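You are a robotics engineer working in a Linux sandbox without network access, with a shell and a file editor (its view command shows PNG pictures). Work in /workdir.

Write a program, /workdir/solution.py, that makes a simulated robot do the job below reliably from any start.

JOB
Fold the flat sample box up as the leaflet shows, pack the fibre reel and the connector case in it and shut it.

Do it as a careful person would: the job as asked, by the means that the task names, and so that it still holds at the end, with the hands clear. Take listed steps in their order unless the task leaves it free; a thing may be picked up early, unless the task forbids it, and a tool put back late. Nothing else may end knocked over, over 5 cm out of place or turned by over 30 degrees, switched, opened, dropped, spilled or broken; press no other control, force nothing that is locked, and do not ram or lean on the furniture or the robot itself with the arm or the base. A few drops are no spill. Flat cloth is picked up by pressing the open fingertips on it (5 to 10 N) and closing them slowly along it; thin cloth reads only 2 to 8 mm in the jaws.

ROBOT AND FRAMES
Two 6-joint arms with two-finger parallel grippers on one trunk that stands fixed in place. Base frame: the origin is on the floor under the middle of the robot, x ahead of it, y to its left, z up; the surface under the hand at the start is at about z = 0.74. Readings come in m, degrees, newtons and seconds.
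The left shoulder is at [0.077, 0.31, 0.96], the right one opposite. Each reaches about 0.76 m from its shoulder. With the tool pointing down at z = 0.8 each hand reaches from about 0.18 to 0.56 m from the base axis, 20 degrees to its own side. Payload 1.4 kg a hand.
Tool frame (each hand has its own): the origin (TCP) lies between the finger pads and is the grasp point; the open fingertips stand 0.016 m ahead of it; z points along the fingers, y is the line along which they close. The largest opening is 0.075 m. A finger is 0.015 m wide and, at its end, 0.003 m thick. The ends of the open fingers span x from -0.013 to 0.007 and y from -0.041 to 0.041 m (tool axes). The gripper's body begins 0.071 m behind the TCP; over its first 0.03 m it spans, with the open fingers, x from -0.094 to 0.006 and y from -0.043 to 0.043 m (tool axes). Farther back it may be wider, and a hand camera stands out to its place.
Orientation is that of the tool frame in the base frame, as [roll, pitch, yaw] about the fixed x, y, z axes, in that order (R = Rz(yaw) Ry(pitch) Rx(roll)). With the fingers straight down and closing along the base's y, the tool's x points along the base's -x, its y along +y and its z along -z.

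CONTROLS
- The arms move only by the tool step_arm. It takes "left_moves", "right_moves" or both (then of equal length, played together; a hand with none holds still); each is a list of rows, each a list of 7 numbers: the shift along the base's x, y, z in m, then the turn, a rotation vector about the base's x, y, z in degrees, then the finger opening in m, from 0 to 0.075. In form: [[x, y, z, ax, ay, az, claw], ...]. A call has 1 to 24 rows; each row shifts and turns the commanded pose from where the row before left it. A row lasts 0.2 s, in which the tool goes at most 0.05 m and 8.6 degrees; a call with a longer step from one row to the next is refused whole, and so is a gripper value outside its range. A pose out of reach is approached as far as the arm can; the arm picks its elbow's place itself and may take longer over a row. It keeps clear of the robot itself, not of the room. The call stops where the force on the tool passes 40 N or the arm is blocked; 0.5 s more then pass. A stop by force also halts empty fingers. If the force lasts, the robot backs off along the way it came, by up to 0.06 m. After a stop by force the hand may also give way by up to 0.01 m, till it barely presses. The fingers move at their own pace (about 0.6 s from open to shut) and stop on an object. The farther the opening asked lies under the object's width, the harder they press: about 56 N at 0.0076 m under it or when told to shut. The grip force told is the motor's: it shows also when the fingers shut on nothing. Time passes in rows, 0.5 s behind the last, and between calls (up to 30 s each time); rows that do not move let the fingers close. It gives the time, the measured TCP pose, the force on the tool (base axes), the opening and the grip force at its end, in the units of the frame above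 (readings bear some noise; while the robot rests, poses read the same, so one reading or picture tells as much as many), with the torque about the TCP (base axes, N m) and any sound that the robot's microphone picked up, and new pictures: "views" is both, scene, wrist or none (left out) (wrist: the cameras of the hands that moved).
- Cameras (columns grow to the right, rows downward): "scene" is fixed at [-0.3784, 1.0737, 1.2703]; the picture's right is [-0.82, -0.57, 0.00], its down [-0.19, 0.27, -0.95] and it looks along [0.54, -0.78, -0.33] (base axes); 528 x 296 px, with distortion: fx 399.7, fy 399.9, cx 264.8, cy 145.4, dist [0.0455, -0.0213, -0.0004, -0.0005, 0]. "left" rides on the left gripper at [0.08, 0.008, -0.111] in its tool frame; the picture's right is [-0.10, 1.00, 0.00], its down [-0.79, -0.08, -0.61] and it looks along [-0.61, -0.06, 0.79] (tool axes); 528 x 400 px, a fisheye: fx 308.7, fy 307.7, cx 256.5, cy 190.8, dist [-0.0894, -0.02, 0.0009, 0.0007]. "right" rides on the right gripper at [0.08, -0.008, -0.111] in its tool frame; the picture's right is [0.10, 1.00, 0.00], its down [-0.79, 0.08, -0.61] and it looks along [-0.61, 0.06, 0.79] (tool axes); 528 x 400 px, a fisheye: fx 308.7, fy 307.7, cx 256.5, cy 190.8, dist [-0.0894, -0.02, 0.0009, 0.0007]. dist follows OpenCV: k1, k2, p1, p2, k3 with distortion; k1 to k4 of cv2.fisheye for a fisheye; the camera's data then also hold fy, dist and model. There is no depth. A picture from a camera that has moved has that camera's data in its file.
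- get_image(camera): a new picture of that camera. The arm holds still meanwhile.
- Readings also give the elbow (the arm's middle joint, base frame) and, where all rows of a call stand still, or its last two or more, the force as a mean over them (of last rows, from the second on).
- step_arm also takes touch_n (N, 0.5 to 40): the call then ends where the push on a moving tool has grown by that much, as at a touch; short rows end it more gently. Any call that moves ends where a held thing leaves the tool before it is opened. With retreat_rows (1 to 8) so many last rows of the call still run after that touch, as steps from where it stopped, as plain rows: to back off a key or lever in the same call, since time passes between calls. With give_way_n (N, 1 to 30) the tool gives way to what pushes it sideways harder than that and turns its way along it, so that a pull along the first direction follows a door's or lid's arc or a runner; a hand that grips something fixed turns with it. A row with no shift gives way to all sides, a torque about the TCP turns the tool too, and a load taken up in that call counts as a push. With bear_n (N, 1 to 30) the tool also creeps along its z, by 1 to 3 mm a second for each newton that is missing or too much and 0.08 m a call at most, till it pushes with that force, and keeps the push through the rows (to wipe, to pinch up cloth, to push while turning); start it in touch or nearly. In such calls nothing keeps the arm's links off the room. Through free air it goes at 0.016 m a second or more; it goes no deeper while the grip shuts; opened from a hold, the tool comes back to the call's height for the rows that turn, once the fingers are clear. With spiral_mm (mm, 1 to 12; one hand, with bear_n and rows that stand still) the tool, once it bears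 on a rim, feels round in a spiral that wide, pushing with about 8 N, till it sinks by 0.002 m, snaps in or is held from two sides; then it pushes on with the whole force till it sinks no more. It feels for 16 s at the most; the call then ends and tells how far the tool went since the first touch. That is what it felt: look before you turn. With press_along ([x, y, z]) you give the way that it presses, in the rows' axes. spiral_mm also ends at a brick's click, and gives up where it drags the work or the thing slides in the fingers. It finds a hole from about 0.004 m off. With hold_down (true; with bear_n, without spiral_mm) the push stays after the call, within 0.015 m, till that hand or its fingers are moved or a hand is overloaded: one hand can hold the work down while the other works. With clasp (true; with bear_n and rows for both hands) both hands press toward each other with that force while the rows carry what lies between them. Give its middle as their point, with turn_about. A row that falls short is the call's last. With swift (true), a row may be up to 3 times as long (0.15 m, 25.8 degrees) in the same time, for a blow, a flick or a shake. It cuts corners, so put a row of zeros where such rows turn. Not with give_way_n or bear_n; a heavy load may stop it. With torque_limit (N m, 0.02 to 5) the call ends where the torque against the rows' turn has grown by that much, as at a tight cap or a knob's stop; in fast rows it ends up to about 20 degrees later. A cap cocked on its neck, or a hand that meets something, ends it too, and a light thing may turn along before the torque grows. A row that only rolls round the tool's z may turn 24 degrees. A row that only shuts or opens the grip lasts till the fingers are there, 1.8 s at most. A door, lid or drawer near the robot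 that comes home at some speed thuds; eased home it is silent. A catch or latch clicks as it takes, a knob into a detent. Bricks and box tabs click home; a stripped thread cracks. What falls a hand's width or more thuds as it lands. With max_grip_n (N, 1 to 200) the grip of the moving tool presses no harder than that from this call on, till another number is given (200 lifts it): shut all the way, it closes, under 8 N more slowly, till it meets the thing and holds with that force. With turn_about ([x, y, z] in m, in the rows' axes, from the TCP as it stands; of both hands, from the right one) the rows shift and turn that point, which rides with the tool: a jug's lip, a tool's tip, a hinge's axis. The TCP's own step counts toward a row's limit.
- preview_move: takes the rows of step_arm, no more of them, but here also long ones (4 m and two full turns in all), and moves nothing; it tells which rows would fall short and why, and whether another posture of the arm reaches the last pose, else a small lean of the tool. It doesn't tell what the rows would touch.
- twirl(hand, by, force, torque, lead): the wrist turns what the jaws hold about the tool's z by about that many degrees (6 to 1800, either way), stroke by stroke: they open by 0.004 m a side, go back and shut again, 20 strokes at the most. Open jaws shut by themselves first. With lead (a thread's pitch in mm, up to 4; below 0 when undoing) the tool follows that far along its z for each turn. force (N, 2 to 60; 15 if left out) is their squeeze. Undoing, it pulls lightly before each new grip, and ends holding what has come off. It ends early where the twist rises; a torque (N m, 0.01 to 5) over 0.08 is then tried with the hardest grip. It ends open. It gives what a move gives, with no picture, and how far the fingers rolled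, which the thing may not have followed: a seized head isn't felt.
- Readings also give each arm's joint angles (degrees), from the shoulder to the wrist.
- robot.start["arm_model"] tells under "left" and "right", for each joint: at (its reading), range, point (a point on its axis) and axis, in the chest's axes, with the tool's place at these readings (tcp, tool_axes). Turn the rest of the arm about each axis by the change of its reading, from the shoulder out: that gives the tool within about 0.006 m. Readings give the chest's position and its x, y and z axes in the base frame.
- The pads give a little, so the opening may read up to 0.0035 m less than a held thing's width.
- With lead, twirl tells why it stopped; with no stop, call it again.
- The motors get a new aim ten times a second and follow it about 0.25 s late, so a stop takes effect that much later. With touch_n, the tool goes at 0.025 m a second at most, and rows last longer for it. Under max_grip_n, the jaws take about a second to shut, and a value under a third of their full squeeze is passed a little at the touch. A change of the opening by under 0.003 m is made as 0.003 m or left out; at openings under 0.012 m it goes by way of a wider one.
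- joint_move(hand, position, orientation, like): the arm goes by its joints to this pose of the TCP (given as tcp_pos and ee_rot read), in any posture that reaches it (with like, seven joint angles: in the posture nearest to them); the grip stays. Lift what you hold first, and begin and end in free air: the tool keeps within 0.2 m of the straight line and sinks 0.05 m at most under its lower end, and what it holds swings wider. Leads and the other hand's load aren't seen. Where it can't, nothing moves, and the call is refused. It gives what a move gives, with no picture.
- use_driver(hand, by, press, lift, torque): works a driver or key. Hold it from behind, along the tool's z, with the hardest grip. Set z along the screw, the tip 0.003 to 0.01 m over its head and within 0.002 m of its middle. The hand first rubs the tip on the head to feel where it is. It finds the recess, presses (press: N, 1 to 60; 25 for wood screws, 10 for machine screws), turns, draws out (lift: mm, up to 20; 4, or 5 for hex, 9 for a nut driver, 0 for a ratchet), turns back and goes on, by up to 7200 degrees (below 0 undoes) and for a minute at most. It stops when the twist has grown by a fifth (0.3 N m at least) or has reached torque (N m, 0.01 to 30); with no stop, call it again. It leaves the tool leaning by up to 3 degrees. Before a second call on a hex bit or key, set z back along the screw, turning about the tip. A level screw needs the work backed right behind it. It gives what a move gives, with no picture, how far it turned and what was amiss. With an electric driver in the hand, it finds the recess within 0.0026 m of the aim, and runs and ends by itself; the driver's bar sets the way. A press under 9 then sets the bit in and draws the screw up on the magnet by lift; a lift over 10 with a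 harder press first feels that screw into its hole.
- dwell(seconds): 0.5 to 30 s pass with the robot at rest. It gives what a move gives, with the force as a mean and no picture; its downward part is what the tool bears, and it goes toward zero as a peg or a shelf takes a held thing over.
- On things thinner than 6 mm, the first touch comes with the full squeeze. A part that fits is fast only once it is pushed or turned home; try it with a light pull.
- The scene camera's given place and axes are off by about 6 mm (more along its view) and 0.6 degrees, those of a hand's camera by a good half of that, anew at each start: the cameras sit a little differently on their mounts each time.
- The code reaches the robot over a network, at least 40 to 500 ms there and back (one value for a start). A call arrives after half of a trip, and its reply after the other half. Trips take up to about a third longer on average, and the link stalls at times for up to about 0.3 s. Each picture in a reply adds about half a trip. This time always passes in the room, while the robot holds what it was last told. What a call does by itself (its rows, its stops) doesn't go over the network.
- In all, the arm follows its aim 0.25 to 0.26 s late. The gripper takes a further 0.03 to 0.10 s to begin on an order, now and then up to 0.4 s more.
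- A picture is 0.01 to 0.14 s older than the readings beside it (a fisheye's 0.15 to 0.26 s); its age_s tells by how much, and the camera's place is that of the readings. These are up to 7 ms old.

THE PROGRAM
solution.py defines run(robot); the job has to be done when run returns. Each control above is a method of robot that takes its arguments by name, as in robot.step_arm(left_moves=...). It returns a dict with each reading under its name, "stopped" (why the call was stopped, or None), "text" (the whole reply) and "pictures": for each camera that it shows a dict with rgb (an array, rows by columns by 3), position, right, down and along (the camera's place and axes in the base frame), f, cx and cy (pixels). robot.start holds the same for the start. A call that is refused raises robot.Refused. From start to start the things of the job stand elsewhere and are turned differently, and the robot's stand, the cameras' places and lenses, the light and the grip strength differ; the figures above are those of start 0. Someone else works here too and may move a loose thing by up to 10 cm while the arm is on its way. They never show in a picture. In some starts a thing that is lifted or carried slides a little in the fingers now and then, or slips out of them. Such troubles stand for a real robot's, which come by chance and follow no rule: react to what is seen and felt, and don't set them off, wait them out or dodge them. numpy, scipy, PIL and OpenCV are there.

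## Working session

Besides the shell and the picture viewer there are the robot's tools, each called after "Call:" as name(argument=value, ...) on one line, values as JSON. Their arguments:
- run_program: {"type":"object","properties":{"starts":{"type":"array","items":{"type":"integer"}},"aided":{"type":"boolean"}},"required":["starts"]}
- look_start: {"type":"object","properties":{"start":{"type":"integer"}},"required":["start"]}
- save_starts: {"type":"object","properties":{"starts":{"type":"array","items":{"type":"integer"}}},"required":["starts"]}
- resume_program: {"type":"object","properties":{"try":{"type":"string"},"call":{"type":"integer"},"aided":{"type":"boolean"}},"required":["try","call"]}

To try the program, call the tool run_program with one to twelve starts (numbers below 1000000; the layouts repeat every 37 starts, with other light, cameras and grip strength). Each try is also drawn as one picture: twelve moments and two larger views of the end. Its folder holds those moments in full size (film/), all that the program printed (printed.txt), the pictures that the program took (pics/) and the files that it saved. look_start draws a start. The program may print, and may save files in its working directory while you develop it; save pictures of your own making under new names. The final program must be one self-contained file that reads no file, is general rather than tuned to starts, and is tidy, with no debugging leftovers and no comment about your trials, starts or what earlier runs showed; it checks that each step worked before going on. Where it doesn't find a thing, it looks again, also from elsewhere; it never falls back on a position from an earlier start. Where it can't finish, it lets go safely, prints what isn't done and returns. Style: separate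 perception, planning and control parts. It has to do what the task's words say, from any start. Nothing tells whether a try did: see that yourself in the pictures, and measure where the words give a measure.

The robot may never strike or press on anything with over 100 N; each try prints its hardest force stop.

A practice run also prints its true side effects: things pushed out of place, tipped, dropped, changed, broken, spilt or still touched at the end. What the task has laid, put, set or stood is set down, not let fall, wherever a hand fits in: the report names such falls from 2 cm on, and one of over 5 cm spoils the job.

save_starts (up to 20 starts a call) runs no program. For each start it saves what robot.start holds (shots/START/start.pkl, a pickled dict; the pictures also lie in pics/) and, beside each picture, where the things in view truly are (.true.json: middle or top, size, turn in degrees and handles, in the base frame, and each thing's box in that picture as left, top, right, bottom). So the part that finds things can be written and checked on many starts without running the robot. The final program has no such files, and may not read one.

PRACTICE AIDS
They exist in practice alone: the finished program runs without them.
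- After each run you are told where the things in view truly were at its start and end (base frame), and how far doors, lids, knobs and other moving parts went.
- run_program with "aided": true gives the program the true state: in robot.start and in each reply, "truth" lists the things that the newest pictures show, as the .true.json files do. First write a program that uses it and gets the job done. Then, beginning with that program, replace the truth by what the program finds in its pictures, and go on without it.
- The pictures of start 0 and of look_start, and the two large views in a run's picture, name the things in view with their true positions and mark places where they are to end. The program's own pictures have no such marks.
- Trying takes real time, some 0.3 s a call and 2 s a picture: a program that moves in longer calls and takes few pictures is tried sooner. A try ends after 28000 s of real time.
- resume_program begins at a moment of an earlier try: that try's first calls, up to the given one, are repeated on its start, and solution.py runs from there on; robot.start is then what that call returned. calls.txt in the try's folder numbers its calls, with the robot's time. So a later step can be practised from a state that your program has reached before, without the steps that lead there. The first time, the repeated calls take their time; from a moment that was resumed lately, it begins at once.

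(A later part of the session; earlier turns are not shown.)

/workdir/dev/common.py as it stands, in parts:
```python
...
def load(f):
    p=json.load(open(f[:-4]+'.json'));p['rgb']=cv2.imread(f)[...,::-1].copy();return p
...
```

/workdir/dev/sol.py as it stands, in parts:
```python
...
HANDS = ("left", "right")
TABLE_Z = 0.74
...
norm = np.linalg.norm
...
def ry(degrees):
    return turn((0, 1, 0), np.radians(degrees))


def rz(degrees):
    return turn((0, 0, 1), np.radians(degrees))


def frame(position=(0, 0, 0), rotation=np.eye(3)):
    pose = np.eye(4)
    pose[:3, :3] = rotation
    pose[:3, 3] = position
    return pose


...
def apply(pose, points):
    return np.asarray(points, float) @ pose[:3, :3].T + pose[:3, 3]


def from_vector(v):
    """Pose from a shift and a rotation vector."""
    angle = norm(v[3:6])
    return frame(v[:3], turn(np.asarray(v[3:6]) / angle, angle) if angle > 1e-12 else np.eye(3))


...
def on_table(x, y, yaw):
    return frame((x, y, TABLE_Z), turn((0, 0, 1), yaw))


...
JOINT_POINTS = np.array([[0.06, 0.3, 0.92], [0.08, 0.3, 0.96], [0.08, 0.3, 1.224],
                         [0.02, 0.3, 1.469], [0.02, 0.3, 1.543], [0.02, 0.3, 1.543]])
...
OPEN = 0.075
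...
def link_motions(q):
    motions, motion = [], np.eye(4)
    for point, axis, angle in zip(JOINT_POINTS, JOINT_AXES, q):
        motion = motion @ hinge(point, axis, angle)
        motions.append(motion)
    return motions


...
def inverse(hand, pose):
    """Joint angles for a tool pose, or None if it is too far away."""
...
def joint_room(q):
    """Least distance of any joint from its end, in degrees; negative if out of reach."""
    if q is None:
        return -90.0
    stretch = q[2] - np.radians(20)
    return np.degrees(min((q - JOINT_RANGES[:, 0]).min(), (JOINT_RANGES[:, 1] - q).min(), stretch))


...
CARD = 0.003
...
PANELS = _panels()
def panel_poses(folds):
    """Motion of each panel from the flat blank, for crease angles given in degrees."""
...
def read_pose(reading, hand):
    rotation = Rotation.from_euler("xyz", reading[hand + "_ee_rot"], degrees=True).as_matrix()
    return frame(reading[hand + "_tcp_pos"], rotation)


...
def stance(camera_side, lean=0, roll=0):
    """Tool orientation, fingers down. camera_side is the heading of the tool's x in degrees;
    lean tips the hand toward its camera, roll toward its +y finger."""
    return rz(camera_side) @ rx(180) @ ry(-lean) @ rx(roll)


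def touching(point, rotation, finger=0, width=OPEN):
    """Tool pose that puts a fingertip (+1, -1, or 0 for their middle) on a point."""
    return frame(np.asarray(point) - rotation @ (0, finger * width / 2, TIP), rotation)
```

```bash
cd /workdir && cat src/50_ctl.py src/60_plan.py dev/h.py dev/ex.py dev/v.py solution.py build.py dev/common.py
```

```text
# ---------------------------------------------------------------------------
# Control
# ---------------------------------------------------------------------------

def read_pose(reading, hand):
    rotation = Rotation.from_euler("xyz", reading[hand + "_ee_rot"], degrees=True).as_matrix()
    return frame(reading[hand + "_tcp_pos"], rotation)


class Servo:
    """State of one arm: its command, and the lead that carries it through joint friction."""

    def __init__(self, hand, reading):
        self.hand = hand
        self.command = read_pose(reading, hand)
        self.width = reading[hand + "_width"]
        self.lead = np.zeros(6)
        self.trim = np.zeros(6)
        self.play = np.zeros(6)
        self.q = self.aim = inverse(hand, self.command)
        self.update(reading)

    def update(self, reading):
        q = np.radians(np.delete(reading[self.hand + "_joint angles"], 2))
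        finer = inverse(self.hand, read_pose(reading, self.hand))
        if finer is not None and abs(finer - q).max() < 0.004:
            q = (q + finer) / 2
        commanded = inverse(self.hand, self.command)
        if commanded is not None:
            self.play = GEAR_PLAY * np.tanh(2 * np.degrees(commanded - q))
        self.q = q - self.play

    def row(self, q, width):
        """The row that aims the joints at q."""
        self.lead = np.clip(self.lead + 5 * (q - self.aim), -FRICTION_BAND - GEAR_PLAY, FRICTION_BAND + GEAR_PLAY)
        self.aim, self.width = q, width
        motors = np.clip(q + self.lead + self.trim, JOINT_RANGES[:, 0] + 0.01, JOINT_RANGES[:, 1] - 0.01)
        target = forward(self.hand, motors)
        shift = target[:3, 3] - self.command[:3, 3]
        swing = np.degrees(rotation_vector(target @ inv(self.command)))
        self.command = target
        return np.r_[shift, swing, width]


class Rig:
    """Both arms, driven by true tool poses in the base frame."""

    def __init__(self, robot):
        self.robot, self.reading = robot, robot.start
        self.servos = {hand: Servo(hand, robot.start) for hand in HANDS}
        self.calibration = Calibration()
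        self.heard = []

    def model(self, hand):
        return self.calibration.models[hand]

    def tool(self, hand):
        """Where the tool is."""
        return self.model(hand).tool(self.servos[hand].q)

    def aim(self, hand):
        """Where the tool was last sent."""
        return self.model(hand).tool(self.servos[hand].aim)

    def width(self, hand):
        return self.reading[hand + "_width"]

    def joints(self, hand, pose):
        q = self.model(hand).joints(pose)
        if joint_room(q) < 0:
            raise Trouble(f"the {hand} hand cannot reach {pose[:3, 3].round(3)}")
        return q

    def play(self, tracks, **options):
        """Play lists of (joint angles, opening), one list a hand, side by side."""
        count = max(len(track) for track in tracks.values())
        rows = {hand: [] for hand in tracks}
        for i in range(count):
            steps = {hand: self.servos[hand].row(*track[min(i, len(track) - 1)])
                     for hand, track in tracks.items()}
            parts = int(max(max(norm(s[:3]) / 0.048, norm(s[3:6]) / 8.3) for s in steps.values())) + 1
            for hand, step in steps.items():
                rows[hand] += [[float(v) for v in (*step[:6] / parts, step[6])]] * parts
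        count = len(next(iter(rows.values())))
        calls = -(-count // 24)
        for first in range(0, count, -(-count // calls)):
            last = first + -(-count // calls)
            self.reading = self.robot.step_arm(
                **{hand + "_moves": moves[first:last] for hand, moves in rows.items()}, **options)
            if self.reading["stopped"]:
                break
        upset = self.reading["stopped"] or "out of reach" in self.reading["text"]
        for hand, servo in self.servos.items():
            if upset and hand in tracks:
                servo.command = read_pose(self.reading, hand)
                servo.lead = np.zeros(6)
            servo.update(self.reading)
            if upset and hand in tracks:
                servo.aim = servo.q
        return not upset

    def line(self, hand, poses, width=None, step=0.01, degrees=4):
        """Track through tool poses on straight lines, starting from the present aim."""
        width = self.servos[hand].width if width is None else width
        track, here = [], self.aim(hand)
        for pose in poses:
            rows = max(norm(pose[:3, 3] - here[:3, 3]) / step,
                       np.degrees(norm(rotation_vector(pose @ inv(here)))) / degrees)
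            rows = int(rows + 0.999) or 1
            track += [(self.joints(hand, blend(here, pose, i / rows)), width) for i in range(1, rows + 1)]
            here = pose
        return track

    def swing(self, hand, pose, width=None):
        """Track to a tool pose by the joints, for long ways through free air."""
        width = self.servos[hand].width if width is None else width
        start, end = self.servos[hand].aim, self.joints(hand, pose)
        rows = int(np.degrees(abs(end - start) / (3, 3, 4, 5, 5, 6)).max()) + 3
        shares = np.arange(1, rows + 1) / rows
        shares = (shares + shares * shares * (3 - 2 * shares)) / 2
        return [(start + t * (end - start), width) for t in shares]

    def move(self, hand, *poses, width=None, step=0.01, degrees=4, **options):
        return self.play({hand: self.line(hand, poses, width, step, degrees)}, **options)

    def travel(self, hand, pose, width=None):
        return self.play({hand: self.swing(hand, pose, width)})

    def grip(self, hand, width, **options):
        return self.play({hand: [(self.servos[hand].aim, width)] * 3}, **options)

    def settle(self, hand, tolerance=0.0012, tries=4):
        """In free air, nudge the joints until the fingertips are where they were sent."""
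        servo = self.servos[hand]
        for _ in range(tries):
            miss = norm(apply(self.aim(hand), (0, 0, TIP)) - apply(self.tool(hand), (0, 0, TIP)))
            error = servo.aim - servo.q
            if miss < tolerance and abs(error).max() < np.radians(0.8):
                break
            band = FRICTION_BAND + GEAR_PLAY
            wrong = abs(error) > np.radians([0.12, 0.12, 0.15, 0.2, 0.25, 0.5])
            same = wrong & (servo.lead * np.sign(error) > 0.8 * band)
            servo.trim = servo.trim + np.where(same, 0.8 * error, 0)
            servo.lead = np.where(wrong, np.sign(error) * band, servo.lead)
            self.play({hand: [(servo.aim, servo.width)] * 2})
        return miss

    def look(self, hand):
        """A new picture from a hand's camera, placed by the calibration."""
        picture = Picture(self.robot.get_image(camera=hand)["pictures"][hand])
        if hand in self.calibration.mounts:
            picture.pose = self.tool(hand) @ self.calibration.mounts[hand]
        return picture


# ---------------------------------------------------------------------------
# Planning
# ---------------------------------------------------------------------------

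def stance(camera_side, lean=0, roll=0):
    """Tool orientation, fingers down. camera_side is the heading of the tool's x in degrees;
    lean tips the hand toward its camera, roll toward its +y finger."""
    return rz(camera_side) @ rx(180) @ ry(-lean) @ rx(roll)


def touching(point, rotation, finger=0, width=OPEN):
    """Tool pose that puts a fingertip (+1, -1, or 0 for their middle) on a point."""
    return frame(np.asarray(point) - rotation @ (0, finger * width / 2, TIP), rotation)


import sys,os,glob,pickle,time,traceback
import numpy as np
import sol
from sol import *
np.set_printoptions(suppress=True,linewidth=200,precision=4)
SHORT={'left side':'sL','right side':'sR','left front ear':'feL','right front ear':'feR','left back ear':'beL','right back ear':'beR','front wall':'fr','wall top':'rim','inner wall':'in','back wall':'bk','lid':'lid','lid flap':'flap','left lid wing':'wL','right lid wing':'wR'}
class Spy:
    def __init__(s,robot): s.r=robot;s.start=robot.start;s.Refused=robot.Refused;s.n=0;s.log=[];s.last=robot.start;s.truth={};s.note(robot.start)
    def note(s,r):
        s.fresh={t['name']:t for t in r.get('truth',[])};s.truth.update(s.fresh)
    def __getattr__(s,name):
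        def call(**kw):
            r=getattr(s.r,name)(**kw);s.n+=1;s.note(r)
            if 'left_tcp_pos' in r and name!='preview_move': s.last=r
            rig=getattr(s,'__dict__').get('rig')
            s.log.append((s.n,name,kw,{k:v for k,v in r.items() if k!='pictures' or True},{h:(v.aim.copy(),v.q.copy(),rig.model(h).errors.copy(),v.play.copy()) for h,v in rig.servos.items()} if rig else None))
            if r.get('stopped') or ('out of reach' in r.get('text','') and name!='preview_move'): print('  !!',s.n,r.get('stopped'),[l[:260] for l in r['text'].split('\n') if 'out of reach' in l])
            for k in r:
                if 'sound' in k or 'heard' in k: print('  ~~',s.n,k,r[k])
            return r
        return call
SPY=None
def st(label=''):
    T=SPY.fresh;o=[f"{SHORT[n[16:]]}={t['now']:.0f}" for n,t in sorted(T.items()) if n[16:] in SHORT and abs(t['now'])>.6]
    b=T.get('flat sample box')
    print(f'[{SPY.n}] {label}:',' '.join(o),'|',(b['centre'],b['yaw'],b['tilt']) if b else '',flush=True)
def truebox():
    import common;return common.boxpose(SPY.fresh if 'flat sample box' in SPY.fresh else SPY.truth)
def ck(obj,label):
    rig=obj if isinstance(obj,Rig) else obj.rig
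    r=rig.robot;rig.robot=None
    pickle.dump((SPY.n,SPY.last['time_s'],SPY.last['left_tcp_pos'],SPY.last['right_tcp_pos'],obj,SPY.truth),open(f'ck_{label}.pkl','wb'));rig.robot=r
    print(f'CK {label} call {SPY.n}',flush=True)
def begin(robot):
    global SPY
    SPY=Spy(robot)
    if robot.start['time_s']==0: return SPY,None,None
    for f in sorted(glob.glob('/workdir/runs/*/ck_*.pkl'),reverse=True):
        try: n,t,l,r,obj,T=pickle.load(open(f,'rb'))
        except Exception: continue
        if 'left_tcp_pos' in robot.start and abs(t-robot.start['time_s'])<3 and np.allclose(l,robot.start['left_tcp_pos'],atol=3e-4) and np.allclose(r,robot.start['right_tcp_pos'],atol=3e-4):
            SPY.n=n;SPY.truth={**T,**SPY.truth};rig=obj if isinstance(obj,Rig) else obj.rig;rig.robot=SPY;SPY.rig=rig
            print('resumed',f[14:]);return SPY,obj,os.path.basename(f)[3:-4]
    raise SystemExit('no checkpoint')
def finish(): pickle.dump(SPY.log,open('log.pkl','wb'))
def snap(*cams):
    for c in cams or('scene',): SPY.get_image(camera=c)
from h import *
import h as H
def calib(rig):
    P={k:Picture(v) for k,v in rig.robot.start['pictures'].items()}
    cal=rig.calibration
    for h in HANDS: cal.mounts[h]=find_camera_mount([P[h]],inv(read_pose(rig.reading,h))@P[h].told)
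    b,sc=search_blank(list(P.values()));cal.new_place(b)
    rig.travel('right',frame((.3,-.35,.95),stance(180)))
    for h,s in(('left',1),('right',-1)):
        for (x,y,z),c,l,r in [((.36,.10,.95),180,-10,0),((.36,.06,.86),120,0,0),((.33,-.06,.84),200,10,20),((.40,.0,.86),90,-10,-15),((.30,.1,.82),140,20,-20),((.44,.05,.88),160,-25,10)]:
            T=frame((x,y*s+.06,z),stance(c*s,l,r*s))
            if joint_room(rig.model(h).joints(T))<4: print('skip');continue
            rig.travel(h,T);m=rig.settle(h);p=rig.look(h);f=fit_blank(p,search_blank([p],cal.place())[0])
            if f is None: print(h,'nofit');continue
            e=to_vector(inv(cal.place()@f[0]@inv(cal.mounts[h]))@rig.tool(h))*1000
            cal.add(h,rig.servos[h].q,*f);w=cal.solve();print(h,'settle',round(m*1000,1),'pred err',e.round(1),'worst',round(w,1))
        rig.travel(h,frame((.32,.36*s,.92),stance(180*s)))
    print(to_vector(inv(truebox())@cal.place())*1000,[cal.models[h].errors*1000 for h in HANDS])
def tip(rig,h,B,f=0):
    return (apply(inv(B)@rig.tool(h),(0,f*rig.width(h)/2,TIP))*1000).round(1)
"""v.py RUN [last N | names...]: montage of a run's pictures to /tmp/v.png"""
import sys,glob,cv2,numpy as np
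run=glob.glob(f'/workdir/runs/{int(sys.argv[1]):03d}_*')[0]
a=sys.argv[2:];cam=[x for x in a if x in('left','right','scene','film')];num=[x for x in a if x.lstrip('-').isdigit()];opt=dict(x.split('=') for x in a if '=' in x)
fs=sorted(glob.glob(run+('/film/*.png' if 'film' in cam else '/pics/*.png')))
if cam and 'film' not in cam: fs=[f for f in fs if any(c in f.split('/')[-1] for c in cam)]
if len(num)==1 and int(num[0])<0: fs=fs[int(num[0]):]
elif num: fs=[fs[int(i)] for i in num]
W=int(opt.get('w',528));n=int(opt.get('n',3));ims=[]
for f in fs:
    im=cv2.imread(f)
    if 'crop' in opt and ('scene' in f or 'film' in f): x0,y0,x1,y1=map(int,opt['crop'].split(','));im=im[y0:y1,x0:x1]
    im=(255*(im/255.)**.8).astype(np.uint8);im=cv2.resize(im,(W,int(im.shape[0]*W/im.shape[1])),interpolation=cv2.INTER_CUBIC)
    cv2.putText(im,f.split('/')[-1][:-4],(3,14),0,.5,(0,0,255),1);ims.append(im)
rows=[]
for i in range(0,len(ims),n):
    r=ims[i:i+n];H=max(x.shape[0] for x in r);r=[np.pad(x,((0,H-x.shape[0]),(0,0),(0,0))) for x in r];r+=[r[0]*0]*(n-len(r));rows.append(np.hstack(r))
cv2.imwrite('/tmp/v.png',np.vstack(rows));print(len(fs),rows[0].shape)
import sys; sys.path.insert(0,'/workdir/dev')
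from ex import *
def run(robot):
    spy,rig,label=begin(robot)
    try:
        if rig is None:
            rig=Rig(spy);spy.rig=rig;calib(rig);snap('scene');rig.grip('left',OPEN);ck(rig,'cal')
        B=rig.calibration.place()
        R=stance(-110,25)
        rig.travel('right',B@touching((0,-.06,.04),R),0.004);rig.settle('right')
        rig.move('right',B@touching((0,-.06,.008),R),step=.005);rig.settle('right');print(tip(rig,'right',B))
        for z in(.003,-.002,-.007,-.012):
            rig.move('right',B@touching((0,-.06,z),R),step=.003);print(z,tip(rig,'right',B),rig.reading['right_force'])
        ck(rig,'hold')
        R=stance(90,20);f=-1
        P=lambda x,z:B@touching((-x,.04,z),R,f)
        rig.travel('left',P(.138,.04));rig.settle('left');rig.move('left',P(.138,.006),step=.005);rig.settle('left');print(tip(rig,'left',B,f))
        rig.move('left',P(.138,-.001),step=.003);print(tip(rig,'left',B,f),rig.reading['left_force']);snap('left','scene')
        for x,z in[(.13,-.001),(.122,-.001),(.118,0),(.118,.005),(.117,.012),(.114,.02),(.108,.026)]:
            rig.move('left',P(x,z),step=.003);st(f"{x} {z} {tip(rig,'left',B,f)} {rig.reading['left_force']} {tip(rig,'right',B)}")
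        snap('left','scene');st('end');ck(rig,'up')
    finally: finish()
import glob
src=''.join(open(f).read() for f in sorted(glob.glob('/workdir/src/*.py')))
open('/workdir/dev/sol.py','w').write(src.rstrip()+'\n')
import json,pickle,glob,numpy as np,cv2
from scipy.spatial.transform import Rotation as Rot
from scipy.optimize import least_squares
def truth(s):
    T={}
    for c in ['scene','left','right']:
        for t in json.load(open(f'/workdir/shots/{s}/pics/000_{c}.true.json'))['things']: T[t['name']]=t
    return T
def boxpose(T):
    b=T['flat sample box']; c=np.array(b['centre']); c[2]=0.74
    a=np.radians(b['yaw'])
    num=0j
    for n,xy in (('lid flap',(0,.2799)),('lid',(0,.1912)),('inner wall',(0,-.1476)),('back wall',(0,.0983)),('front wall',(0,-.0983)),('left side',(-.108,0)),('right side',(.108,0))):
        if 'flat sample box '+n in T:
            d=np.array(T['flat sample box '+n]['centre'])-c; num+=complex(d[0],d[1])*complex(xy[0],-xy[1])
    if abs(num)>0:a=np.angle(num)
    M=np.eye(4);M[:3,:3]=Rot.from_euler('z',a).as_matrix();M[:3,3]=c
    return M
def campose(p):
    R=np.array([p['right'],p['down'],p['along']]).T
    u,_,v=np.linalg.svd(R);M=np.eye(4);M[:3,:3]=u@v;M[:3,3]=p['position'];return M
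def proj(p,Pc):
    Pc=np.asarray(Pc,float);k=p['dist']
    if p['model']=='fisheye':
        r=np.hypot(Pc[...,0],Pc[...,1])+1e-12;t=np.arctan2(r,Pc[...,2]);t2=t*t
        s=t*(1+t2*(k[0]+t2*(k[1]+t2*(k[2]+t2*k[3]))))/r
        x,y=Pc[...,0]*s,Pc[...,1]*s
    else:
        a,b=Pc[...,0]/Pc[...,2],Pc[...,1]/Pc[...,2];r2=a*a+b*b;s=1+r2*(k[0]+r2*(k[1]+r2*k[4]))
        x=a*s+2*k[2]*a*b+k[3]*(r2+2*a*a);y=b*s+k[2]*(r2+2*b*b)+2*k[3]*a*b
    return np.stack([p['f']*x+p['cx'],p['fy']*y+p['cy']],-1)
def tr(M,P): return np.asarray(P)@M[:3,:3].T+M[:3,3]
inv=np.linalg.inv
def se3(v):
    M=np.eye(4);M[:3,:3]=Rot.from_rotvec(v[3:]).as_matrix();M[:3,3]=v[:3];return M
def rectify(p,Mcb,res=0.0005,X=(-.15,.15),Y=(-.19,.32),z=.003):
    xs=np.arange(X[0],X[1],res);ys=np.arange(Y[0],Y[1],res)
    P=np.stack([*np.meshgrid(xs,ys,indexing='ij'),np.full((len(xs),len(ys)),z)],-1)
    uv=proj(p,tr(Mcb,P)).astype(np.float32)
    return cv2.remap(p['rgb'],uv[...,0],uv[...,1],cv2.INTER_CUBIC)
def load(f):
    p=json.load(open(f[:-4]+'.json'));p['rgb']=cv2.imread(f)[...,::-1].copy();return p
def save(f,im): cv2.imwrite(f,np.ascontiguousarray(im[...,::-1]))
def grid(ims,n):
    ims=list(ims)
    while len(ims)%n: ims.append(ims[0]*0)
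    return np.vstack([np.hstack(ims[i:i+n]) for i in range(0,len(ims),n)])
def unproj(p,uv):
    uv=np.asarray(uv,float);x=(uv[...,0]-p['cx'])/p['f'];y=(uv[...,1]-p['cy'])/p['fy'];k=p['dist']
    if p['model']=='fisheye':
        d=np.hypot(x,y)+1e-12;t=d.copy()
        for _ in range(12):t2=t*t;t=d/(1+t2*(k[0]+t2*(k[1]+t2*(k[2]+t2*k[3]))))
        return np.stack([x/d*np.sin(t),y/d*np.sin(t),np.cos(t)],-1)
    q=cv2.undistortPoints(np.stack([x,y],-1).reshape(-1,1,2),np.eye(3),np.array(k,float)).reshape(uv.shape)
    v=np.concatenate([q,np.ones(uv.shape[:-1]+(1,))],-1);return v/np.linalg.norm(v,axis=-1,keepdims=True)
```

View /workdir/start0/pics/000_scene.png

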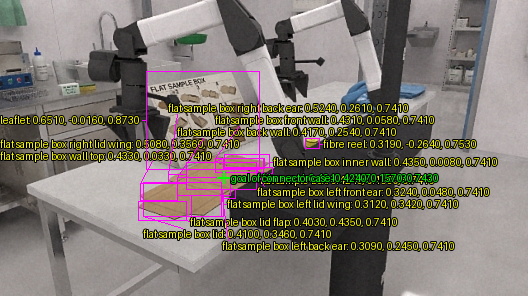

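```bash
cd /workdir && ls runs/007_start1 runs/007_start1/pics | head -70; cat runs/007_start1/printed.txt; python3 dev/v.py 7 -6 n=3
```

```text
runs/007_start1:
calls.txt
ck_cal.pkl
ck_hold.pkl
ck_up.pkl
film
film.png
log.pkl
pics
printed.txt
solution.py

runs/007_start1/pics:
000_left.json
000_left.png
000_right.json
000_right.png
000_scene.json
000_scene.png
007_left.json
007_left.png
014_left.json
014_left.png
021_left.json
021_left.png
028_left.json
028_left.png
037_right.json
037_right.png
044_right.json
044_right.png
051_right.json
051_right.png
055_scene.json
055_scene.png
083_left.json
083_left.png
084_scene.json
084_scene.png
093_left.json
093_left.png
094_scene.json
094_scene.png
skip
left settle 0.7 pred err [ 16.1  17.4   3.7   6.  -70.2  28.7] worst 0.1
left settle 3.9 pred err [-2.7 -4.7 -0.6  0.1  0.8 -2.9] worst 2.5
left settle 3.0 pred err [ 1.6  0.5 -0.  -8.5  2.3 -2.4] worst 6.1
left settle 3.1 pred err [ 0.1  0.8 -0.1  0.3  7.4 -0.7] worst 7.4
skip
skip
right settle 4.7 pred err [-10.2  -4.1  -1.5   9.  -47.4 -36.7] worst 7.4
right settle 4.6 pred err [  0.9   1.5  -2.  -29.1  -6.7  -4.7] worst 7.4
skip
right settle 1.2 pred err [ 1.5 -1.7  0.2 11.5  4.9 -4.8] worst 9.0
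skip
[-11.4127   1.929    0.       0.       0.       3.3684] [array([ -0.8143,  -1.2866,  -0.5739,  10.9062, -13.3846,   0.1828,  -2.1987,   7.3623,   4.3941,  47.368 ,  25.3863,  28.2598]), array([ 0.8141,  1.2865, -0.6275, -4.4227, -7.0586, -0.1995, -2.448 ,  1.9269, 11.9642, 39.4157, -7.1912, 30.378 ])]
CK cal call 47
[  0.9 -59.6   8.1]
0.003 [  2.8 -57.1   6.2] [-2.6, -1.3, 3.7]
-0.002 [  3.5 -57.4   5.7] [-1.1, -0.7, 6.4]
-0.007 [  3.2 -57.4   5.3] [-1.1, -0.8, 9.0]
-0.012 [  2.8 -57.    4.6] [-0.2, -1.1, 12.7]
CK hold call 58
[-138.4   39.9    5.9]
[-138.2   39.3    4.6] [-1.2, 2.1, 9.3]
[71] 0.13 -0.001 [-138.3   39.2    7.9] [-9.4, 2.5, 9.1] [  2.8 -55.8   5. ]:  | ([0.435, 0.067, 0.741], -3.0, 0)
[72] 0.122 -0.001 [-137.8   38.8    9.8] [-9.3, 2.1, 9.5] [  2.4 -55.9   4.8]:  | ([0.435, 0.067, 0.741], -3.0, 0)
[73] 0.118 0 [-137.6   38.9   10.9] [-10.3, 2.8, 8.3] [  2.6 -55.8   4.8]:  | ([0.435, 0.067, 0.741], -3.0, 0)
[74] 0.118 0.005 [-126.6   38.3   10.7] [-0.6, -0.6, -2.8] [  2.5 -55.7   4.9]:  | ([0.435, 0.067, 0.741], -3.0, 0)
[75] 0.117 0.012 [-118.4   35.3   15.3] [-1.7, -1.7, -4.2] [  2.5 -55.8   5. ]:  | ([0.435, 0.067, 0.741], -3.0, 0)
[76] 0.114 0.02 [-119.6   38.9   19.6] [-0.5, -1.3, -6.3] [  3.8 -52.8   5.1]:  | ([0.437, 0.07, 0.741], -3.0, 0)
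[77] 0.108 0.026 [-120.2   44.4   24.1] [-2.4, -0.4, -7.4] [  8.4 -44.9   6.3]:  | ([0.44, 0.076, 0.741], -2.0, 0)
[79] end:  | ([0.44, 0.076, 0.741], -2.0, 0)
CK up call 79
6 (400, 1584, 3)
```

View /tmp/v.png

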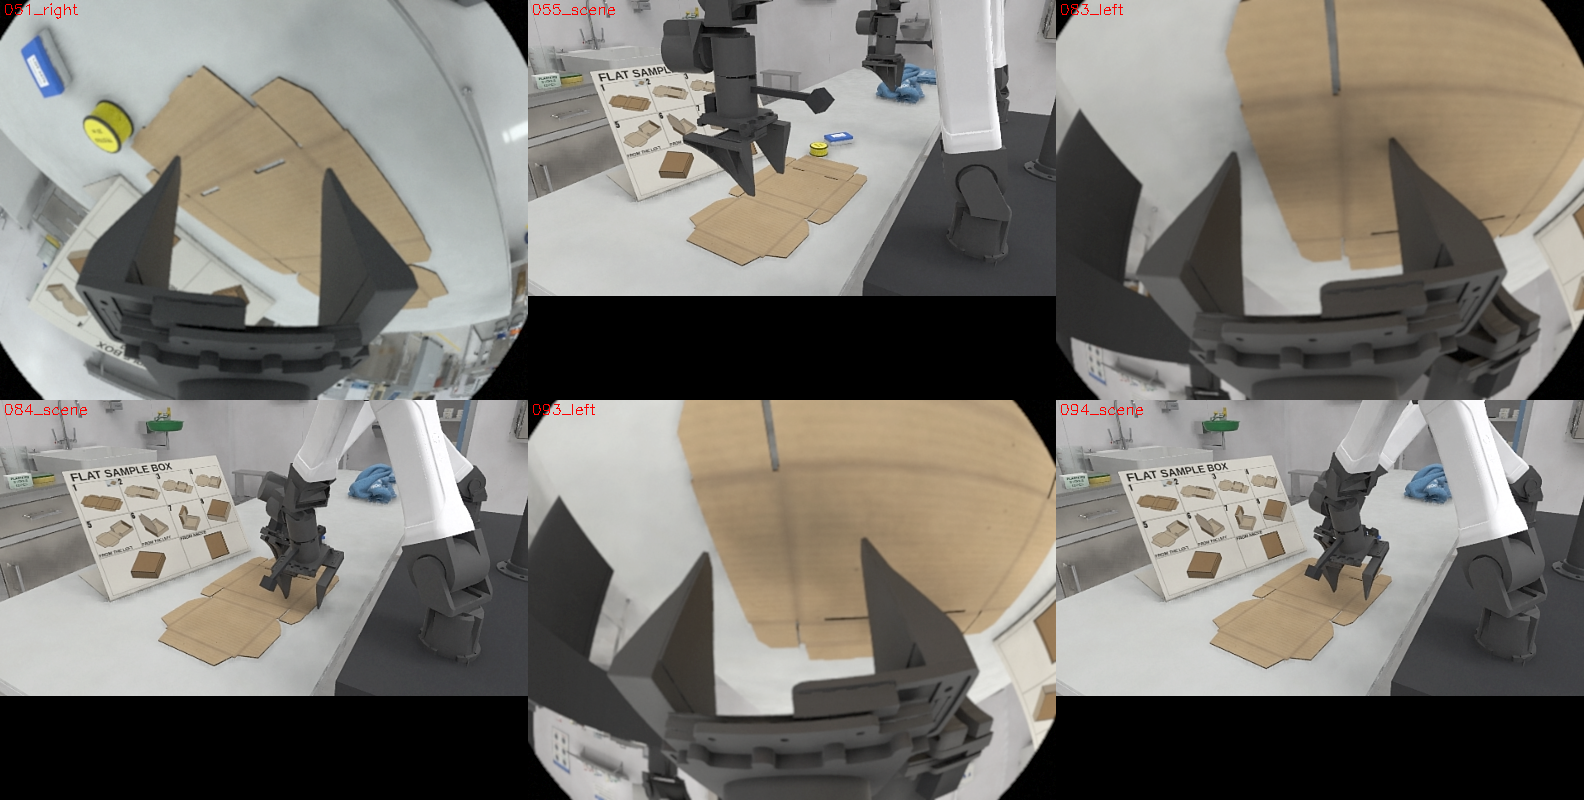

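```bash
cd /workdir && python3 -c "
import json
for t in json.load(open('shots/1/pics/000_scene.true.json'))['things']: print(t)
"; python3 - <<'E'
import pickle
s=pickle.load(open('/workdir/shots/1/start.pkl','rb'))
print([k for k in s]); print(s['text'][:1500])
E
```

```text
{'name': 'flat sample box', 'centre': [0.434, 0.067, 0.741], 'size': [0.173, 0.153, 0.003], 'yaw': -3.0, 'tilt': 0, 'foot_top_z': [0.74, 0.743], 'box': [224, 165, 319, 210]}
{'name': 'fibre reel', 'centre': [0.481, -0.137, 0.753], 'size': [0.054, 0.054, 0.026], 'yaw': -35.0, 'tilt': 0, 'foot_top_z': [0.74, 0.766], 'box': [281, 142, 300, 157]}
{'name': 'flat sample box inside', 'top': [0.435, 0.068, 0.743], 'size': [0.146, 0.116], 'yaw': -3.0}
{'name': 'connector case', 'centre': [0.465, -0.249, 0.752], 'size': [0.081, 0.047, 0.024], 'yaw': 51.0, 'tilt': 0, 'foot_top_z': [0.74, 0.764], 'box': [296, 132, 325, 146]}
{'name': 'flat sample box left side', 'centre': [0.326, 0.072, 0.741], 'moves': 'turns', 'axis': [0.05, 1.0, 0.0], 'pivot': [0.348, 0.071, 0.741], 'now': 0.0, 'shut_open': [90.0, 0.0], 'box': [289, 182, 335, 215]}
{'name': 'flat sample box left back ear', 'centre': [0.332, 0.17, 0.741], 'handles': [[0.342, 0.187, 0.741]], 'moves': 'turns', 'axis': [1.0, -0.05, 0.0], 'pivot': [0.33, 0.145, 0.741], 'now': 0.0, 'shut_open': [90.0, 0.0], 'box': [279, 209, 307, 225]}
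{'name': 'flat sample box back wall', 'centre': [0.44, 0.165, 0.741], 'moves': 'turns', 'axis': [1.0, -0.05, 0.0], 'pivot': [0.438, 0.143, 0.741], 'now': -0.0, 'shut_open': [90.0, 0.0], 'box': [212, 188, 289, 220]}
{'name': 'flat sample box left front ear', 'centre': [0.321, -0.028, 0.741], 'handles': [[0.329, -0.049, 0.741]], 'moves': 'turns', 'axis': [-1.0, 0.05, 0.0], 'pivot': [0.322, -0.001, 0.741], 'now': -0.0, 'shut_open': [90.0, 0.0], 'box': [320, 173, 339, 186]}
{'name': 'flat sample box left lid wing', 'centre': [0.347, 0.266, 0.741], 'handles': [[0.336, 0.276, 0.741]], 'moves': 'turns', 'axis': [0.05, 1.0, 0.0], 'pivot': [0.363, 0.262, 0.741], 'now': 0.0, 'shut_open': [90.0, 0.0], 'box': [238, 219, 281, 259]}
{'name': 'flat sample box front wall', 'centre': [0.429, -0.032, 0.741], 'moves': 'turns', 'axis': [-1.0, 0.05, 0.0], 'pivot': [0.43, -0.01, 0.741], 'now': -0.0, 'shut_open': [90.0, 0.0], 'box': [260, 160, 326, 181]}
{'name': 'flat sample box lid', 'centre': [0.445, 0.258, 0.741], 'moves': 'turns', 'axis': [1.0, -0.05, 0.0], 'pivot': [0.441, 0.186, 0.741], 'now': 0.0, 'shut_open': [90.0, 0.0], 'box': [165, 196, 277, 258]}
{'name': 'flat sample box wall top', 'centre': [0.428, -0.056, 0.741], 'moves': 'turns', 'axis': [-1.0, 0.05, 0.0], 'pivot': [0.428, -0.053, 0.741], 'now': -0.0, 'shut_open': [90.0, 0.0], 'box': [269, 159, 326, 174]}
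{'name': 'flat sample box inner wall', 'centre': [0.427, -0.081, 0.741], 'handles': [[0.426, -0.094, 0.741]], 'moves': 'turns', 'axis': [-1.0, 0.05, 0.0], 'pivot': [0.428, -0.06, 0.741], 'now': 0.0, 'shut_open': [90.0, 0.0], 'box': [271, 154, 331, 173]}
{'name': 'flat sample box right side', 'centre': [0.542, 0.061, 0.741], 'moves': 'turns', 'axis': [-0.05, -1.0, 0.0], 'pivot': [0.521, 0.062, 0.741], 'now': 0.0, 'shut_open': [90.0, 0.0], 'box': [210, 163, 257, 188]}
{'name': 'flat sample box right back ear', 'centre': [0.547, 0.158, 0.741], 'handles': [[0.544, 0.177, 0.741]], 'moves': 'turns', 'axis': [1.0, -0.05, 0.0], 'pivot': [0.547, 0.134, 0.741], 'now': 0.0, 'shut_open': [90.0, 0.0], 'box': [200, 183, 224, 197]}
{'name': 'flat sample box lid flap', 'centre': [0.449, 0.346, 0.741], 'handles': [[0.45, 0.356, 0.741]], 'moves': 'turns', 'axis': [1.0, -0.05, 0.0], 'pivot': [0.448, 0.329, 0.741], 'now': 0.0, 'shut_open': [90.0, 0.0], 'box': [158, 229, 232, 266]}
['stopped', 'text', 'time_s', 'left_tcp_pos', 'left_ee_rot', 'left_force', 'left_moment', 'left_width', 'left_grip_force', 'left_joint angles', 'left_elbow', 'right_tcp_pos', 'right_ee_rot', 'right_force', 'right_moment', 'right_width', 'right_grip_force', 'right_joint angles', 'right_elbow', 'chest position', 'chest axes', 'pictures', 'arm_model']
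time_s: 0.0
left_tcp_pos: [0.3112, 0.1128, 0.9762]
left_ee_rot: [-179.1, -0.2, 179.2]
left_force: [0.1, 0.1, -0.6]
left_moment: [-0.04, 0.01, 0.0]
left_width: 0.0749
left_grip_force: 0.0
left_joint angles: [32.0, 16.9, 0.0, 86.0, 76.8, 89.2, 31.2]
left_elbow: [0.1423, 0.249, 1.213]
right_tcp_pos: [0.2384, -0.488, 0.9705]
right_ee_rot: [-179.8, -0.6, 179.2]
right_force: [0.2, 0.5, 0.4]
right_moment: [-0.01, -0.02, 0.0]
right_width: 0.0749
right_grip_force: 0.1
right_joint angles: [-40.0, 4.6, 0.0, 102.1, 73.7, 90.5, -39.2]
right_elbow: [0.091, -0.326, 1.223]
chest position: [-0.0001, 0.0001, 0.96]
chest axes: [[1.0, 0.0, 0.0], [0.0, 1.0, 0.0], [0.0, 0.0, 1.0]]
```

```bash
cd /workdir && cat > /tmp/a.py <<'E'
import sys,pickle;sys.path.insert(0,'/workdir/dev')
from sol import *
np.set_printoptions(suppress=True,linewidth=200,precision=2)
L=pickle.load(open('runs/007_start1/log.pkl','rb'))
st=pickle.load(open('shots/1/start.pkl','rb'))
cmd={h:read_pose(st,h) for h in HANDS}
for n,name,kw,r,s in L[:46]:
    if name!='step_arm': print(n,name);continue
    for h in HANDS:
        if h+'_moves' in kw:
            for row in kw[h+'_moves']:
                c=cmd[h];cmd[h]=frame(c[:3,3]+row[:3],from_vector(np.r_[0,0,0,np.radians(row[3:6])])[:3,:3]@c[:3,:3])
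            q=np.delete(r[h+'_joint angles'],2);qc=np.degrees(inverse(h,cmd[h]));aim=np.degrees(s[h][0])
            print(n,h[0],len(kw[h+'_moves']),'t',r['time_s'],'cmd-aim',qc-aim,'read-aim',q-aim,'cmd-read',qc-q)
E
python3 /tmp/a.py
```

```text
1 r 13 t 3.6 cmd-aim [ 0.75 -1.45  1.19 -0.97 -1.    1.1 ] read-aim [-0.02 -0.38  0.48 -0.31 -0.7  -0.42] cmd-read [ 0.77 -1.07  0.71 -0.66 -0.3   1.52]
2 l 12 t 6.6 cmd-aim [ 0.75  1.45  1.19 -0.97  1.   -1.1 ] read-aim [0.29 0.37 0.15 0.28 0.3  0.39] cmd-read [ 0.46  1.08  1.04 -1.25  0.7  -1.49]
3 l 2 t 7.6 cmd-aim [ 0.75 -1.45  1.19 -1.26  1.   -1.59] read-aim [ 0.39  0.17  0.35 -0.42  0.5  -0.81] cmd-read [ 0.36 -1.62  0.84 -0.85  0.5  -0.78]
4 l 2 t 8.6 cmd-aim [-0.75 -1.7  -1.19  0.68 -1.    0.61] read-aim [-0.01  0.17 -0.65  0.28 -0.    0.09] cmd-read [-0.74 -1.87 -0.54  0.39 -1.    0.52]
5 l 2 t 9.6 cmd-aim [-0.91 -1.9   1.19 -1.26 -1.    0.61] read-aim [-0.31 -0.33  0.35 -0.42 -0.2   0.09] cmd-read [-0.59 -1.57  0.84 -0.85 -0.8   0.52]
6 get_image
7 l 17 t 14.0 cmd-aim [ 0.59 -1.9   1.19 -1.26 -1.    0.61] read-aim [-0.1  -0.24  0.14  0.2  -0.36 -1.14] cmd-read [ 0.7  -1.66  1.05 -1.47 -0.64  1.75]
8 l 2 t 15.0 cmd-aim [ 0.84  1.    1.19 -1.53 -1.    1.7 ] read-aim [ 0.2   0.06  0.64 -0.6  -0.36  0.66] cmd-read [ 0.64  0.94  0.55 -0.94 -0.64  1.04]
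9 l 2 t 16.0 cmd-aim [ 0.84  1.   -1.19  0.41 -1.    1.7 ] read-aim [ 0.3   0.06 -0.16 -0.4  -0.36  0.96] cmd-read [ 0.54  0.94 -1.03  0.8  -0.64  0.74]
10 l 2 t 17.0 cmd-aim [ 0.84  1.   -1.19  0.8  -1.   -0.5 ] read-aim [ 0.4   0.16 -0.46  0.1  -0.46  0.26] cmd-read [ 0.44  0.84 -0.73  0.7  -0.54 -0.76]
11 l 2 t 18.0 cmd-aim [-0.66  1.    1.19  0.8   1.   -0.5 ] read-aim [-0.1   0.16  0.44  0.3   0.34 -0.04] cmd-read [-0.56  0.84  0.75  0.5   0.66 -0.46]
12 get_image
13 l 20 t 22.9 cmd-aim [ 0.84  1.   -1.19  0.8   1.   -0.5 ] read-aim [ 0.29 -0.36  0.03 -0.28  0.01  0.65] cmd-read [ 0.55  1.36 -1.22  1.08  0.99 -1.15]
14 l 2 t 23.9 cmd-aim [ 0.84  1.36 -1.19  1.15  1.   -1.21] read-aim [ 0.29  0.04 -0.57  0.32  0.01 -0.65] cmd-read [ 0.55  1.32 -0.62  0.83  0.99 -0.56]
15 l 2 t 24.9 cmd-aim [ 0.84  1.36  1.19 -0.79  1.   -1.21] read-aim [ 0.29  0.14  0.83 -0.38  0.01 -0.75] cmd-read [ 0.55  1.22  0.36 -0.41  0.99 -0.46]
16 l 2 t 26.1 cmd-aim [ 0.84  1.36 -1.19  1.15  1.    0.99] read-aim [ 0.49  0.04  0.43 -0.08  0.21  0.15] cmd-read [ 0.35  1.32 -1.62  1.23  0.79  0.84]
17 l 2 t 27.1 cmd-aim [-0.66  1.36 -1.6   1.34  1.    0.99] read-aim [-0.41  0.34 -0.57  0.62  0.21  0.35] cmd-read [-0.25  1.02 -1.03  0.73  0.79  0.64]
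18 get_image
19 l 17 t 31.5 cmd-aim [-0.66 -1.54  0.78 -0.6   1.    0.99] read-aim [-0.55 -0.1  -0.2   0.63 -0.05 -0.34] cmd-read [-0.11 -1.44  0.98 -1.22  1.05  1.33]
20 l 2 t 32.5 cmd-aim [ 0.84 -1.54  0.95 -1.18  1.22  1.49] read-aim [ 0.55 -0.2  -0.1   0.03  0.45  0.96] cmd-read [ 0.29 -1.34  1.05 -1.21  0.77  0.53]
21 l 2 t 33.5 cmd-aim [-0.66 -1.54  0.95 -1.18 -0.78 -0.71] read-aim [-0.35 -0.6   0.2  -0.17  0.25  0.06] cmd-read [-0.31 -0.94  0.75 -1.01 -1.03 -0.77]
22 l 2 t 34.5 cmd-aim [ 0.84  1.36 -1.43 -1.18 -1.15 -0.71] read-aim [ 0.35  0.2  -0.2  -0.37 -0.55 -0.14] cmd-read [ 0.49  1.16 -1.23 -0.81 -0.6  -0.57]
23 l 2 t 35.5 cmd-aim [-0.66 -1.54  0.95  0.76  0.85 -0.71] read-aim [-0.85 -0.8   0.7  -0.17 -0.45 -0.54] cmd-read [ 0.19 -0.74  0.25  0.93  1.3  -0.17]
24 get_image
25 l 20 t 40.4 cmd-aim [-0.66  1.36 -1.43  0.76 -1.15 -0.71] read-aim [-0.08  0.76 -0.27 -0.48 -0.18  0.  ] cmd-read [-0.58  0.6  -1.16  1.24 -0.97 -0.71]
26 r 21 t 45.2 cmd-aim [ 0.75  1.45 -1.19 -0.97 -1.   -1.1 ] read-aim [ 0.5  -0.31  0.51 -1.4  -1.5   0.  ] cmd-read [ 0.25  1.76 -1.7   0.43  0.5  -1.1 ]
27 r 2 t 46.2 cmd-aim [-0.75  1.77 -1.6   0.97  1.   -1.1 ] read-aim [-0.3   0.79 -1.39  0.9   0.1  -0.2 ] cmd-read [-0.45  0.98 -0.21  0.07  0.9  -0.9 ]
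28 r 2 t 47.2 cmd-aim [ 0.75 -1.13  0.78 -0.97  1.   -1.1 ] read-aim [ 0.3   0.79 -0.59  0.1   0.3  -0.3 ] cmd-read [ 0.45 -1.92  1.37 -1.07  0.7  -0.8 ]
29 r 2 t 48.3 cmd-aim [ 0.75 -1.84  1.27 -0.97  1.   -1.1 ] read-aim [ 0.3   0.59  0.01 -0.1   0.4  -0.3 ] cmd-read [ 0.45 -2.43  1.26 -0.87  0.6  -0.8 ]
30 r 2 t 49.3 cmd-aim [-0.75 -2.39  1.27 -0.97  1.   -1.1 ] read-aim [-0.2  -0.01  0.41 -0.2   0.5  -0.3 ] cmd-read [-0.55 -2.38  0.86 -0.77  0.5  -0.8 ]
31 get_image
32 r 16 t 53.6 cmd-aim [ 0.75 -2.39  1.27 -0.97  1.    1.1 ] read-aim [ 0.4  -0.14  0.    0.33  0.42 -0.57] cmd-read [ 0.35 -2.25  1.27 -1.3   0.58  1.67]
33 r 2 t 54.6 cmd-aim [-0.75 -2.39  1.27 -1.27  1.    1.79] read-aim [-0.5  -0.24  0.2  -0.07  0.52  0.83] cmd-read [-0.25 -2.15  1.07 -1.2   0.48  0.96]
34 r 2 t 55.6 cmd-aim [ 0.75  0.51 -1.11 -1.27 -1.   -0.41] read-aim [ 0.2  -0.04 -0.1  -0.67 -0.48  0.43] cmd-read [ 0.55  0.55 -1.01 -0.6  -0.52 -0.84]
35 r 2 t 56.6 cmd-aim [ 0.75  0.63 -1.11  0.67  1.   -0.92] read-aim [ 0.3  -0.04 -0.2  -0.37  0.32 -0.07] cmd-read [ 0.45  0.67 -0.91  1.04  0.68 -0.85]
36 r 2 t 57.6 cmd-aim [ 0.75  0.75 -1.11  1.08  1.   -0.92] read-aim [ 0.3  -0.04 -0.2   0.23  0.22 -0.27] cmd-read [ 0.45  0.79 -0.91  0.86  0.78 -0.65]
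37 get_image
38 r 12 t 61.1 cmd-aim [ 0.75 -2.15  1.27 -0.86  1.   -0.92] read-aim [ 0.01 -0.45  0.39  0.1  -0.3   0.47] cmd-read [ 0.74 -1.7   0.88 -0.96  1.3  -1.4 ]
39 r 2 t 62.1 cmd-aim [ 0.92  0.75 -1.11 -1.03  1.39 -1.51] read-aim [ 0.51 -0.25  0.29 -0.5   0.5  -0.43] cmd-read [ 0.41  1.   -1.4  -0.54  0.88 -1.08]
40 r 2 t 63.1 cmd-aim [-0.58  1.05 -1.39  0.91 -0.61 -1.51] read-aim [-0.09 -0.25 -0.41  0.2   0.2  -0.73] cmd-read [-0.49  1.3  -0.97  0.7  -0.82 -0.78]
41 r 2 t 64.1 cmd-aim [-0.58  1.32  0.99  0.91 -0.91 -1.51] read-aim [-0.19  0.35 -0.41  0.8  -0.3  -0.83] cmd-read [-0.39  0.97  1.41  0.1  -0.62 -0.68]
42 r 2 t 65.1 cmd-aim [-0.58 -1.58  1.37 -1.03 -0.91  0.69] read-aim [-0.29  0.15 -0.21  0.5  -0.4  -0.33] cmd-read [-0.29 -1.73  1.59 -1.54 -0.52  1.02]
43 get_image
44 r 13 t 68.8 cmd-aim [ 31.79   5.41   1.89 -15.65  10.61  12.26] read-aim [ 31.87   6.76   3.1  -16.85  11.46  13.06] cmd-read [-0.07 -1.35 -1.2   1.2  -0.85 -0.8 ]
45 r 12 t 71.8 cmd-aim [-0.58 -1.58 -1.01  0.91 -0.91 -1.51] read-aim [-0.23 -0.34  0.3   0.15 -0.04 -0.54] cmd-read [-0.35 -1.24 -1.3   0.76 -0.87 -0.97]
46 get_image
```

```bash
cd /workdir && cat > dev/geo.py <<'E'
"""Offline geometry: hand/arm point clouds, distances and a simple renderer."""
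import numpy as np,cv2
from scipy.spatial import ConvexHull,cKDTree
from sol import *
def cyl(a,b,r,n=10):
    a,b=np.array(a,float),np.array(b,float);d=(b-a)/norm(b-a);u=np.cross(d,[.3,.5,.81]);u/=norm(u);v=np.cross(d,u)
    t=np.linspace(0,2*np.pi,n,endpoint=False);c=r*(np.outer(np.cos(t),u)+np.outer(np.sin(t),v));return np.r_[a+c,b+c]
def boxpts(x,y,z): return np.array([(a,b,c) for a in x for b in y for c in z],float)
F1=np.array([(.007,0,.016),(.007,.003,.016),(-.004,0,.016),(-.004,.003,.016),(.007,0,-.012),(.007,.0075,-.012),(-.027,0,-.012),(-.027,.004,-.012)])
F2=np.array([(.007,0,-.012),(.007,.0075,-.012),(-.027,0,-.012),(-.027,.004,-.012),(.007,.004,-.052),(.007,.024,-.052),(-.06,.004,-.048),(-.06,.024,-.052),(.007,.024,-.062),(-.06,.024,-.062)])
def hand_parts(w):
    P={}
    for s in(1,-1):
        P['tip',s]=(F1+(0,w/2,0))*(1,s,1);P['root',s]=(F2+(0,w/2,0))*(1,s,1)
    P['plate']=boxpts((-.094,.006),(-.045,.045),(-.058,-.095))
    P['barrel']=cyl((-.044,0,-.09),(-.044,0,-.20),.032)
    P['stalk']=cyl((-.02,0,-.125),(.08,0,-.125),.006,5);P['cam']=boxpts((.075,.112),(-.025,.025),(-.106,-.146))
    return P
def arm_parts(hand,T,w):
    P={k:apply(T,v) for k,v in hand_parts(w).items()};q=inverse(hand,T)
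    if q is None: return P
    M=link_motions(q);m=np.array([1,1 if hand=='left' else -1,1]);J=JOINT_POINTS
    P['j5']=apply(M[3],cyl(J[4]+(.035,0,0),J[4]+(-.075,0,0),.032))*m
    P['j4']=apply(M[2],cyl(J[3]+(0,.04,0),J[3]-(0,.04,0),.034))*m
    P['l4']=apply(M[3],cyl(J[3],J[4]+(-.045,0,0),.03))*m
    P['fore']=apply(M[2],cyl(J[2]+(-.05,0,.02),J[3],.036))*m
    P['upper']=apply(M[1],cyl(J[1],J[2],.042))*m
    return P
_c={}
def weights(key,pts,step):
    if key not in _c:
        H=ConvexHull(pts);W=[]
        for tri in H.simplices:
            n=int(max(norm(pts[tri[i]]-pts[tri[i-1]]) for i in range(3))/step)+1
            for i in range(n+1):
                for j in range(n+1-i):
                    w=np.zeros(len(pts));w[tri]=(i/n,j/n,1-(i+j)/n);W.append(w)
        W=np.array(W);_,ix=np.unique((W@pts/step*1.3).round(),axis=0,return_index=True);_c[key]=np.r_[np.eye(len(pts)),W[ix]]
    return _c[key]
def cloud(P):
    C=[weights(k,v,.004 if k[0] in('tip','root') else .012)@v for k,v in P.items()]
    return np.concatenate(C),sum([[k]*len(c) for k,c in zip(P,C)],[])
def gap(PA,PB):
    (a,na),(b,nb)=cloud(PA),cloud(PB);d,i=cKDTree(a).query(b);j=d.argmin();return d[j],na[i[j]],nb[j]
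def box_parts(B,folds):
    M=panel_poses(folds);return {k:apply(B@M[k],np.array([(*p,z) for p in v[3] for z in(0,CARD)])) for k,v in PANELS.items()}
def panel_gaps(P,B,folds):
    """signed distance of the hand cloud to each panel (convex approx.)"""
    c,n=cloud(P);out={}
    for k,v in box_parts(B,folds).items():
        E=ConvexHull(v).equations;d=(c@E[:,:3].T+E[:,3]).max(1);j=d.argmin();out[k]=(d[j],n[j])
    j=c[:,2].argmin();out['table']=(c[j,2]-TABLE_Z,n[j]);return out
def near(P,B,folds,lim=.004): return {k:(round(d*1000,1),n) for k,(d,n) in panel_gaps(P,B,folds).items() if d<lim}
def render(groups,az,el,centre,scale=1300,size=(420,420),text=''):
    """groups: list of (parts,colour); az: direction from which we look"""
    v=rz(az)@ry(-el)@np.array([1.,0,0]);r=rz(az)@np.array([0,1.,0]);u=np.cross(v,r);W,Hh=size
    im=np.full((Hh,W,3),235,np.uint8);Z=np.full((Hh,W),-1e9);yy,xx=np.mgrid[:Hh,:W]
    for P,col in groups:
        for k,pts in P.items():
            H=ConvexHull(pts);S=np.c_[(pts-centre)@r*scale+W/2,-(pts-centre)@u*scale+Hh/2,(pts-centre)@v]
            for tri,e in zip(H.simplices,H.equations):
                f=e[:3]@v
                if f<.01: continue
                s=S[tri];x0,y0=np.maximum(s[:,:2].min(0).astype(int),0);x1,y1=np.minimum(s[:,:2].max(0).astype(int)+2,(W,Hh))
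                if x1<=x0 or y1<=y0: continue
                m=np.zeros((y1-y0,x1-x0),np.uint8);cv2.fillConvexPoly(m,((s[:,:2]-(x0,y0))*16).astype(np.int32),1,8,4)
                z=np.clip(s[0,2]-((xx[y0:y1,x0:x1]-s[0,0])*(e[:3]@r)-(yy[y0:y1,x0:x1]-s[0,1])*(e[:3]@u))/scale/f,s[:,2].min(),s[:,2].max())
                ok=(m>0)&(z>Z[y0:y1,x0:x1]);Z[y0:y1,x0:x1][ok]=z[ok];im[y0:y1,x0:x1][ok]=np.array(col)*(.65+.35*(e[:3]@(.3,.5,.81)))
    im[cv2.Laplacian(np.maximum(Z,-1),cv2.CV_64F)>.006]=30
    cv2.putText(im,text,(3,14),0,.5,(0,0,200),1);return im
def scene(B,folds,hands,views=((180,30),(90,5),(180,89)),centre=None,text='',**kw):
    G=[(box_parts(B,folds),(110,170,215))]+[(arm_parts(h,T,w),(200,130,110) if h=='left' else (120,190,120)) for h,(T,w) in hands.items()]
    c=apply(B,(0,0,.07)) if centre is None else centre
    return np.hstack([render(G,a,e,c,text=text,**kw) for a,e in views])
E
cat > /tmp/a.py <<'E'
import sys;sys.path.insert(0,'/workdir/dev')
from geo import *
B=on_table(.424,.069,np.radians(-3))
TR=B@touching((0.03,-.10,.003),stance(-100,20),0,.004);TL=B@touching((-.13,.04,0),stance(90,15,-12),-1)
print(joint_room(inverse('right',TR)),joint_room(inverse('left',TL)))
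print(gap(arm_parts('left',TL,OPEN),arm_parts('right',TR,.004)))
print(near(arm_parts('left',TL,OPEN),B,{}))
TL2=B@touching((-.065,.04,0.025),stance(90,15,-0),-1)
print(gap(arm_parts('left',TL2,OPEN),arm_parts('right',TR,.004)),near(arm_parts('left',TL2,OPEN),B,{('side',-1):120}))
cv2.imwrite('/tmp/v.png',scene(B,{('side',-1):10},{'left':(TL,OPEN),'right':(TR,.004)},scale=900))
E
python3 /tmp/a.py
```

```text
57.28260953752809 40.49586841763062
(np.float64(0.05621114273174697), ('root', 1), 'plate')
{('side', -1): (np.float64(0.5), ('tip', -1)), 'table': (np.float64(-2.4), ('tip', -1))}
(np.float64(0.006521515794583626), 'plate', 'plate') {('side', -1): (np.float64(-1.4), ('tip', -1))}
```

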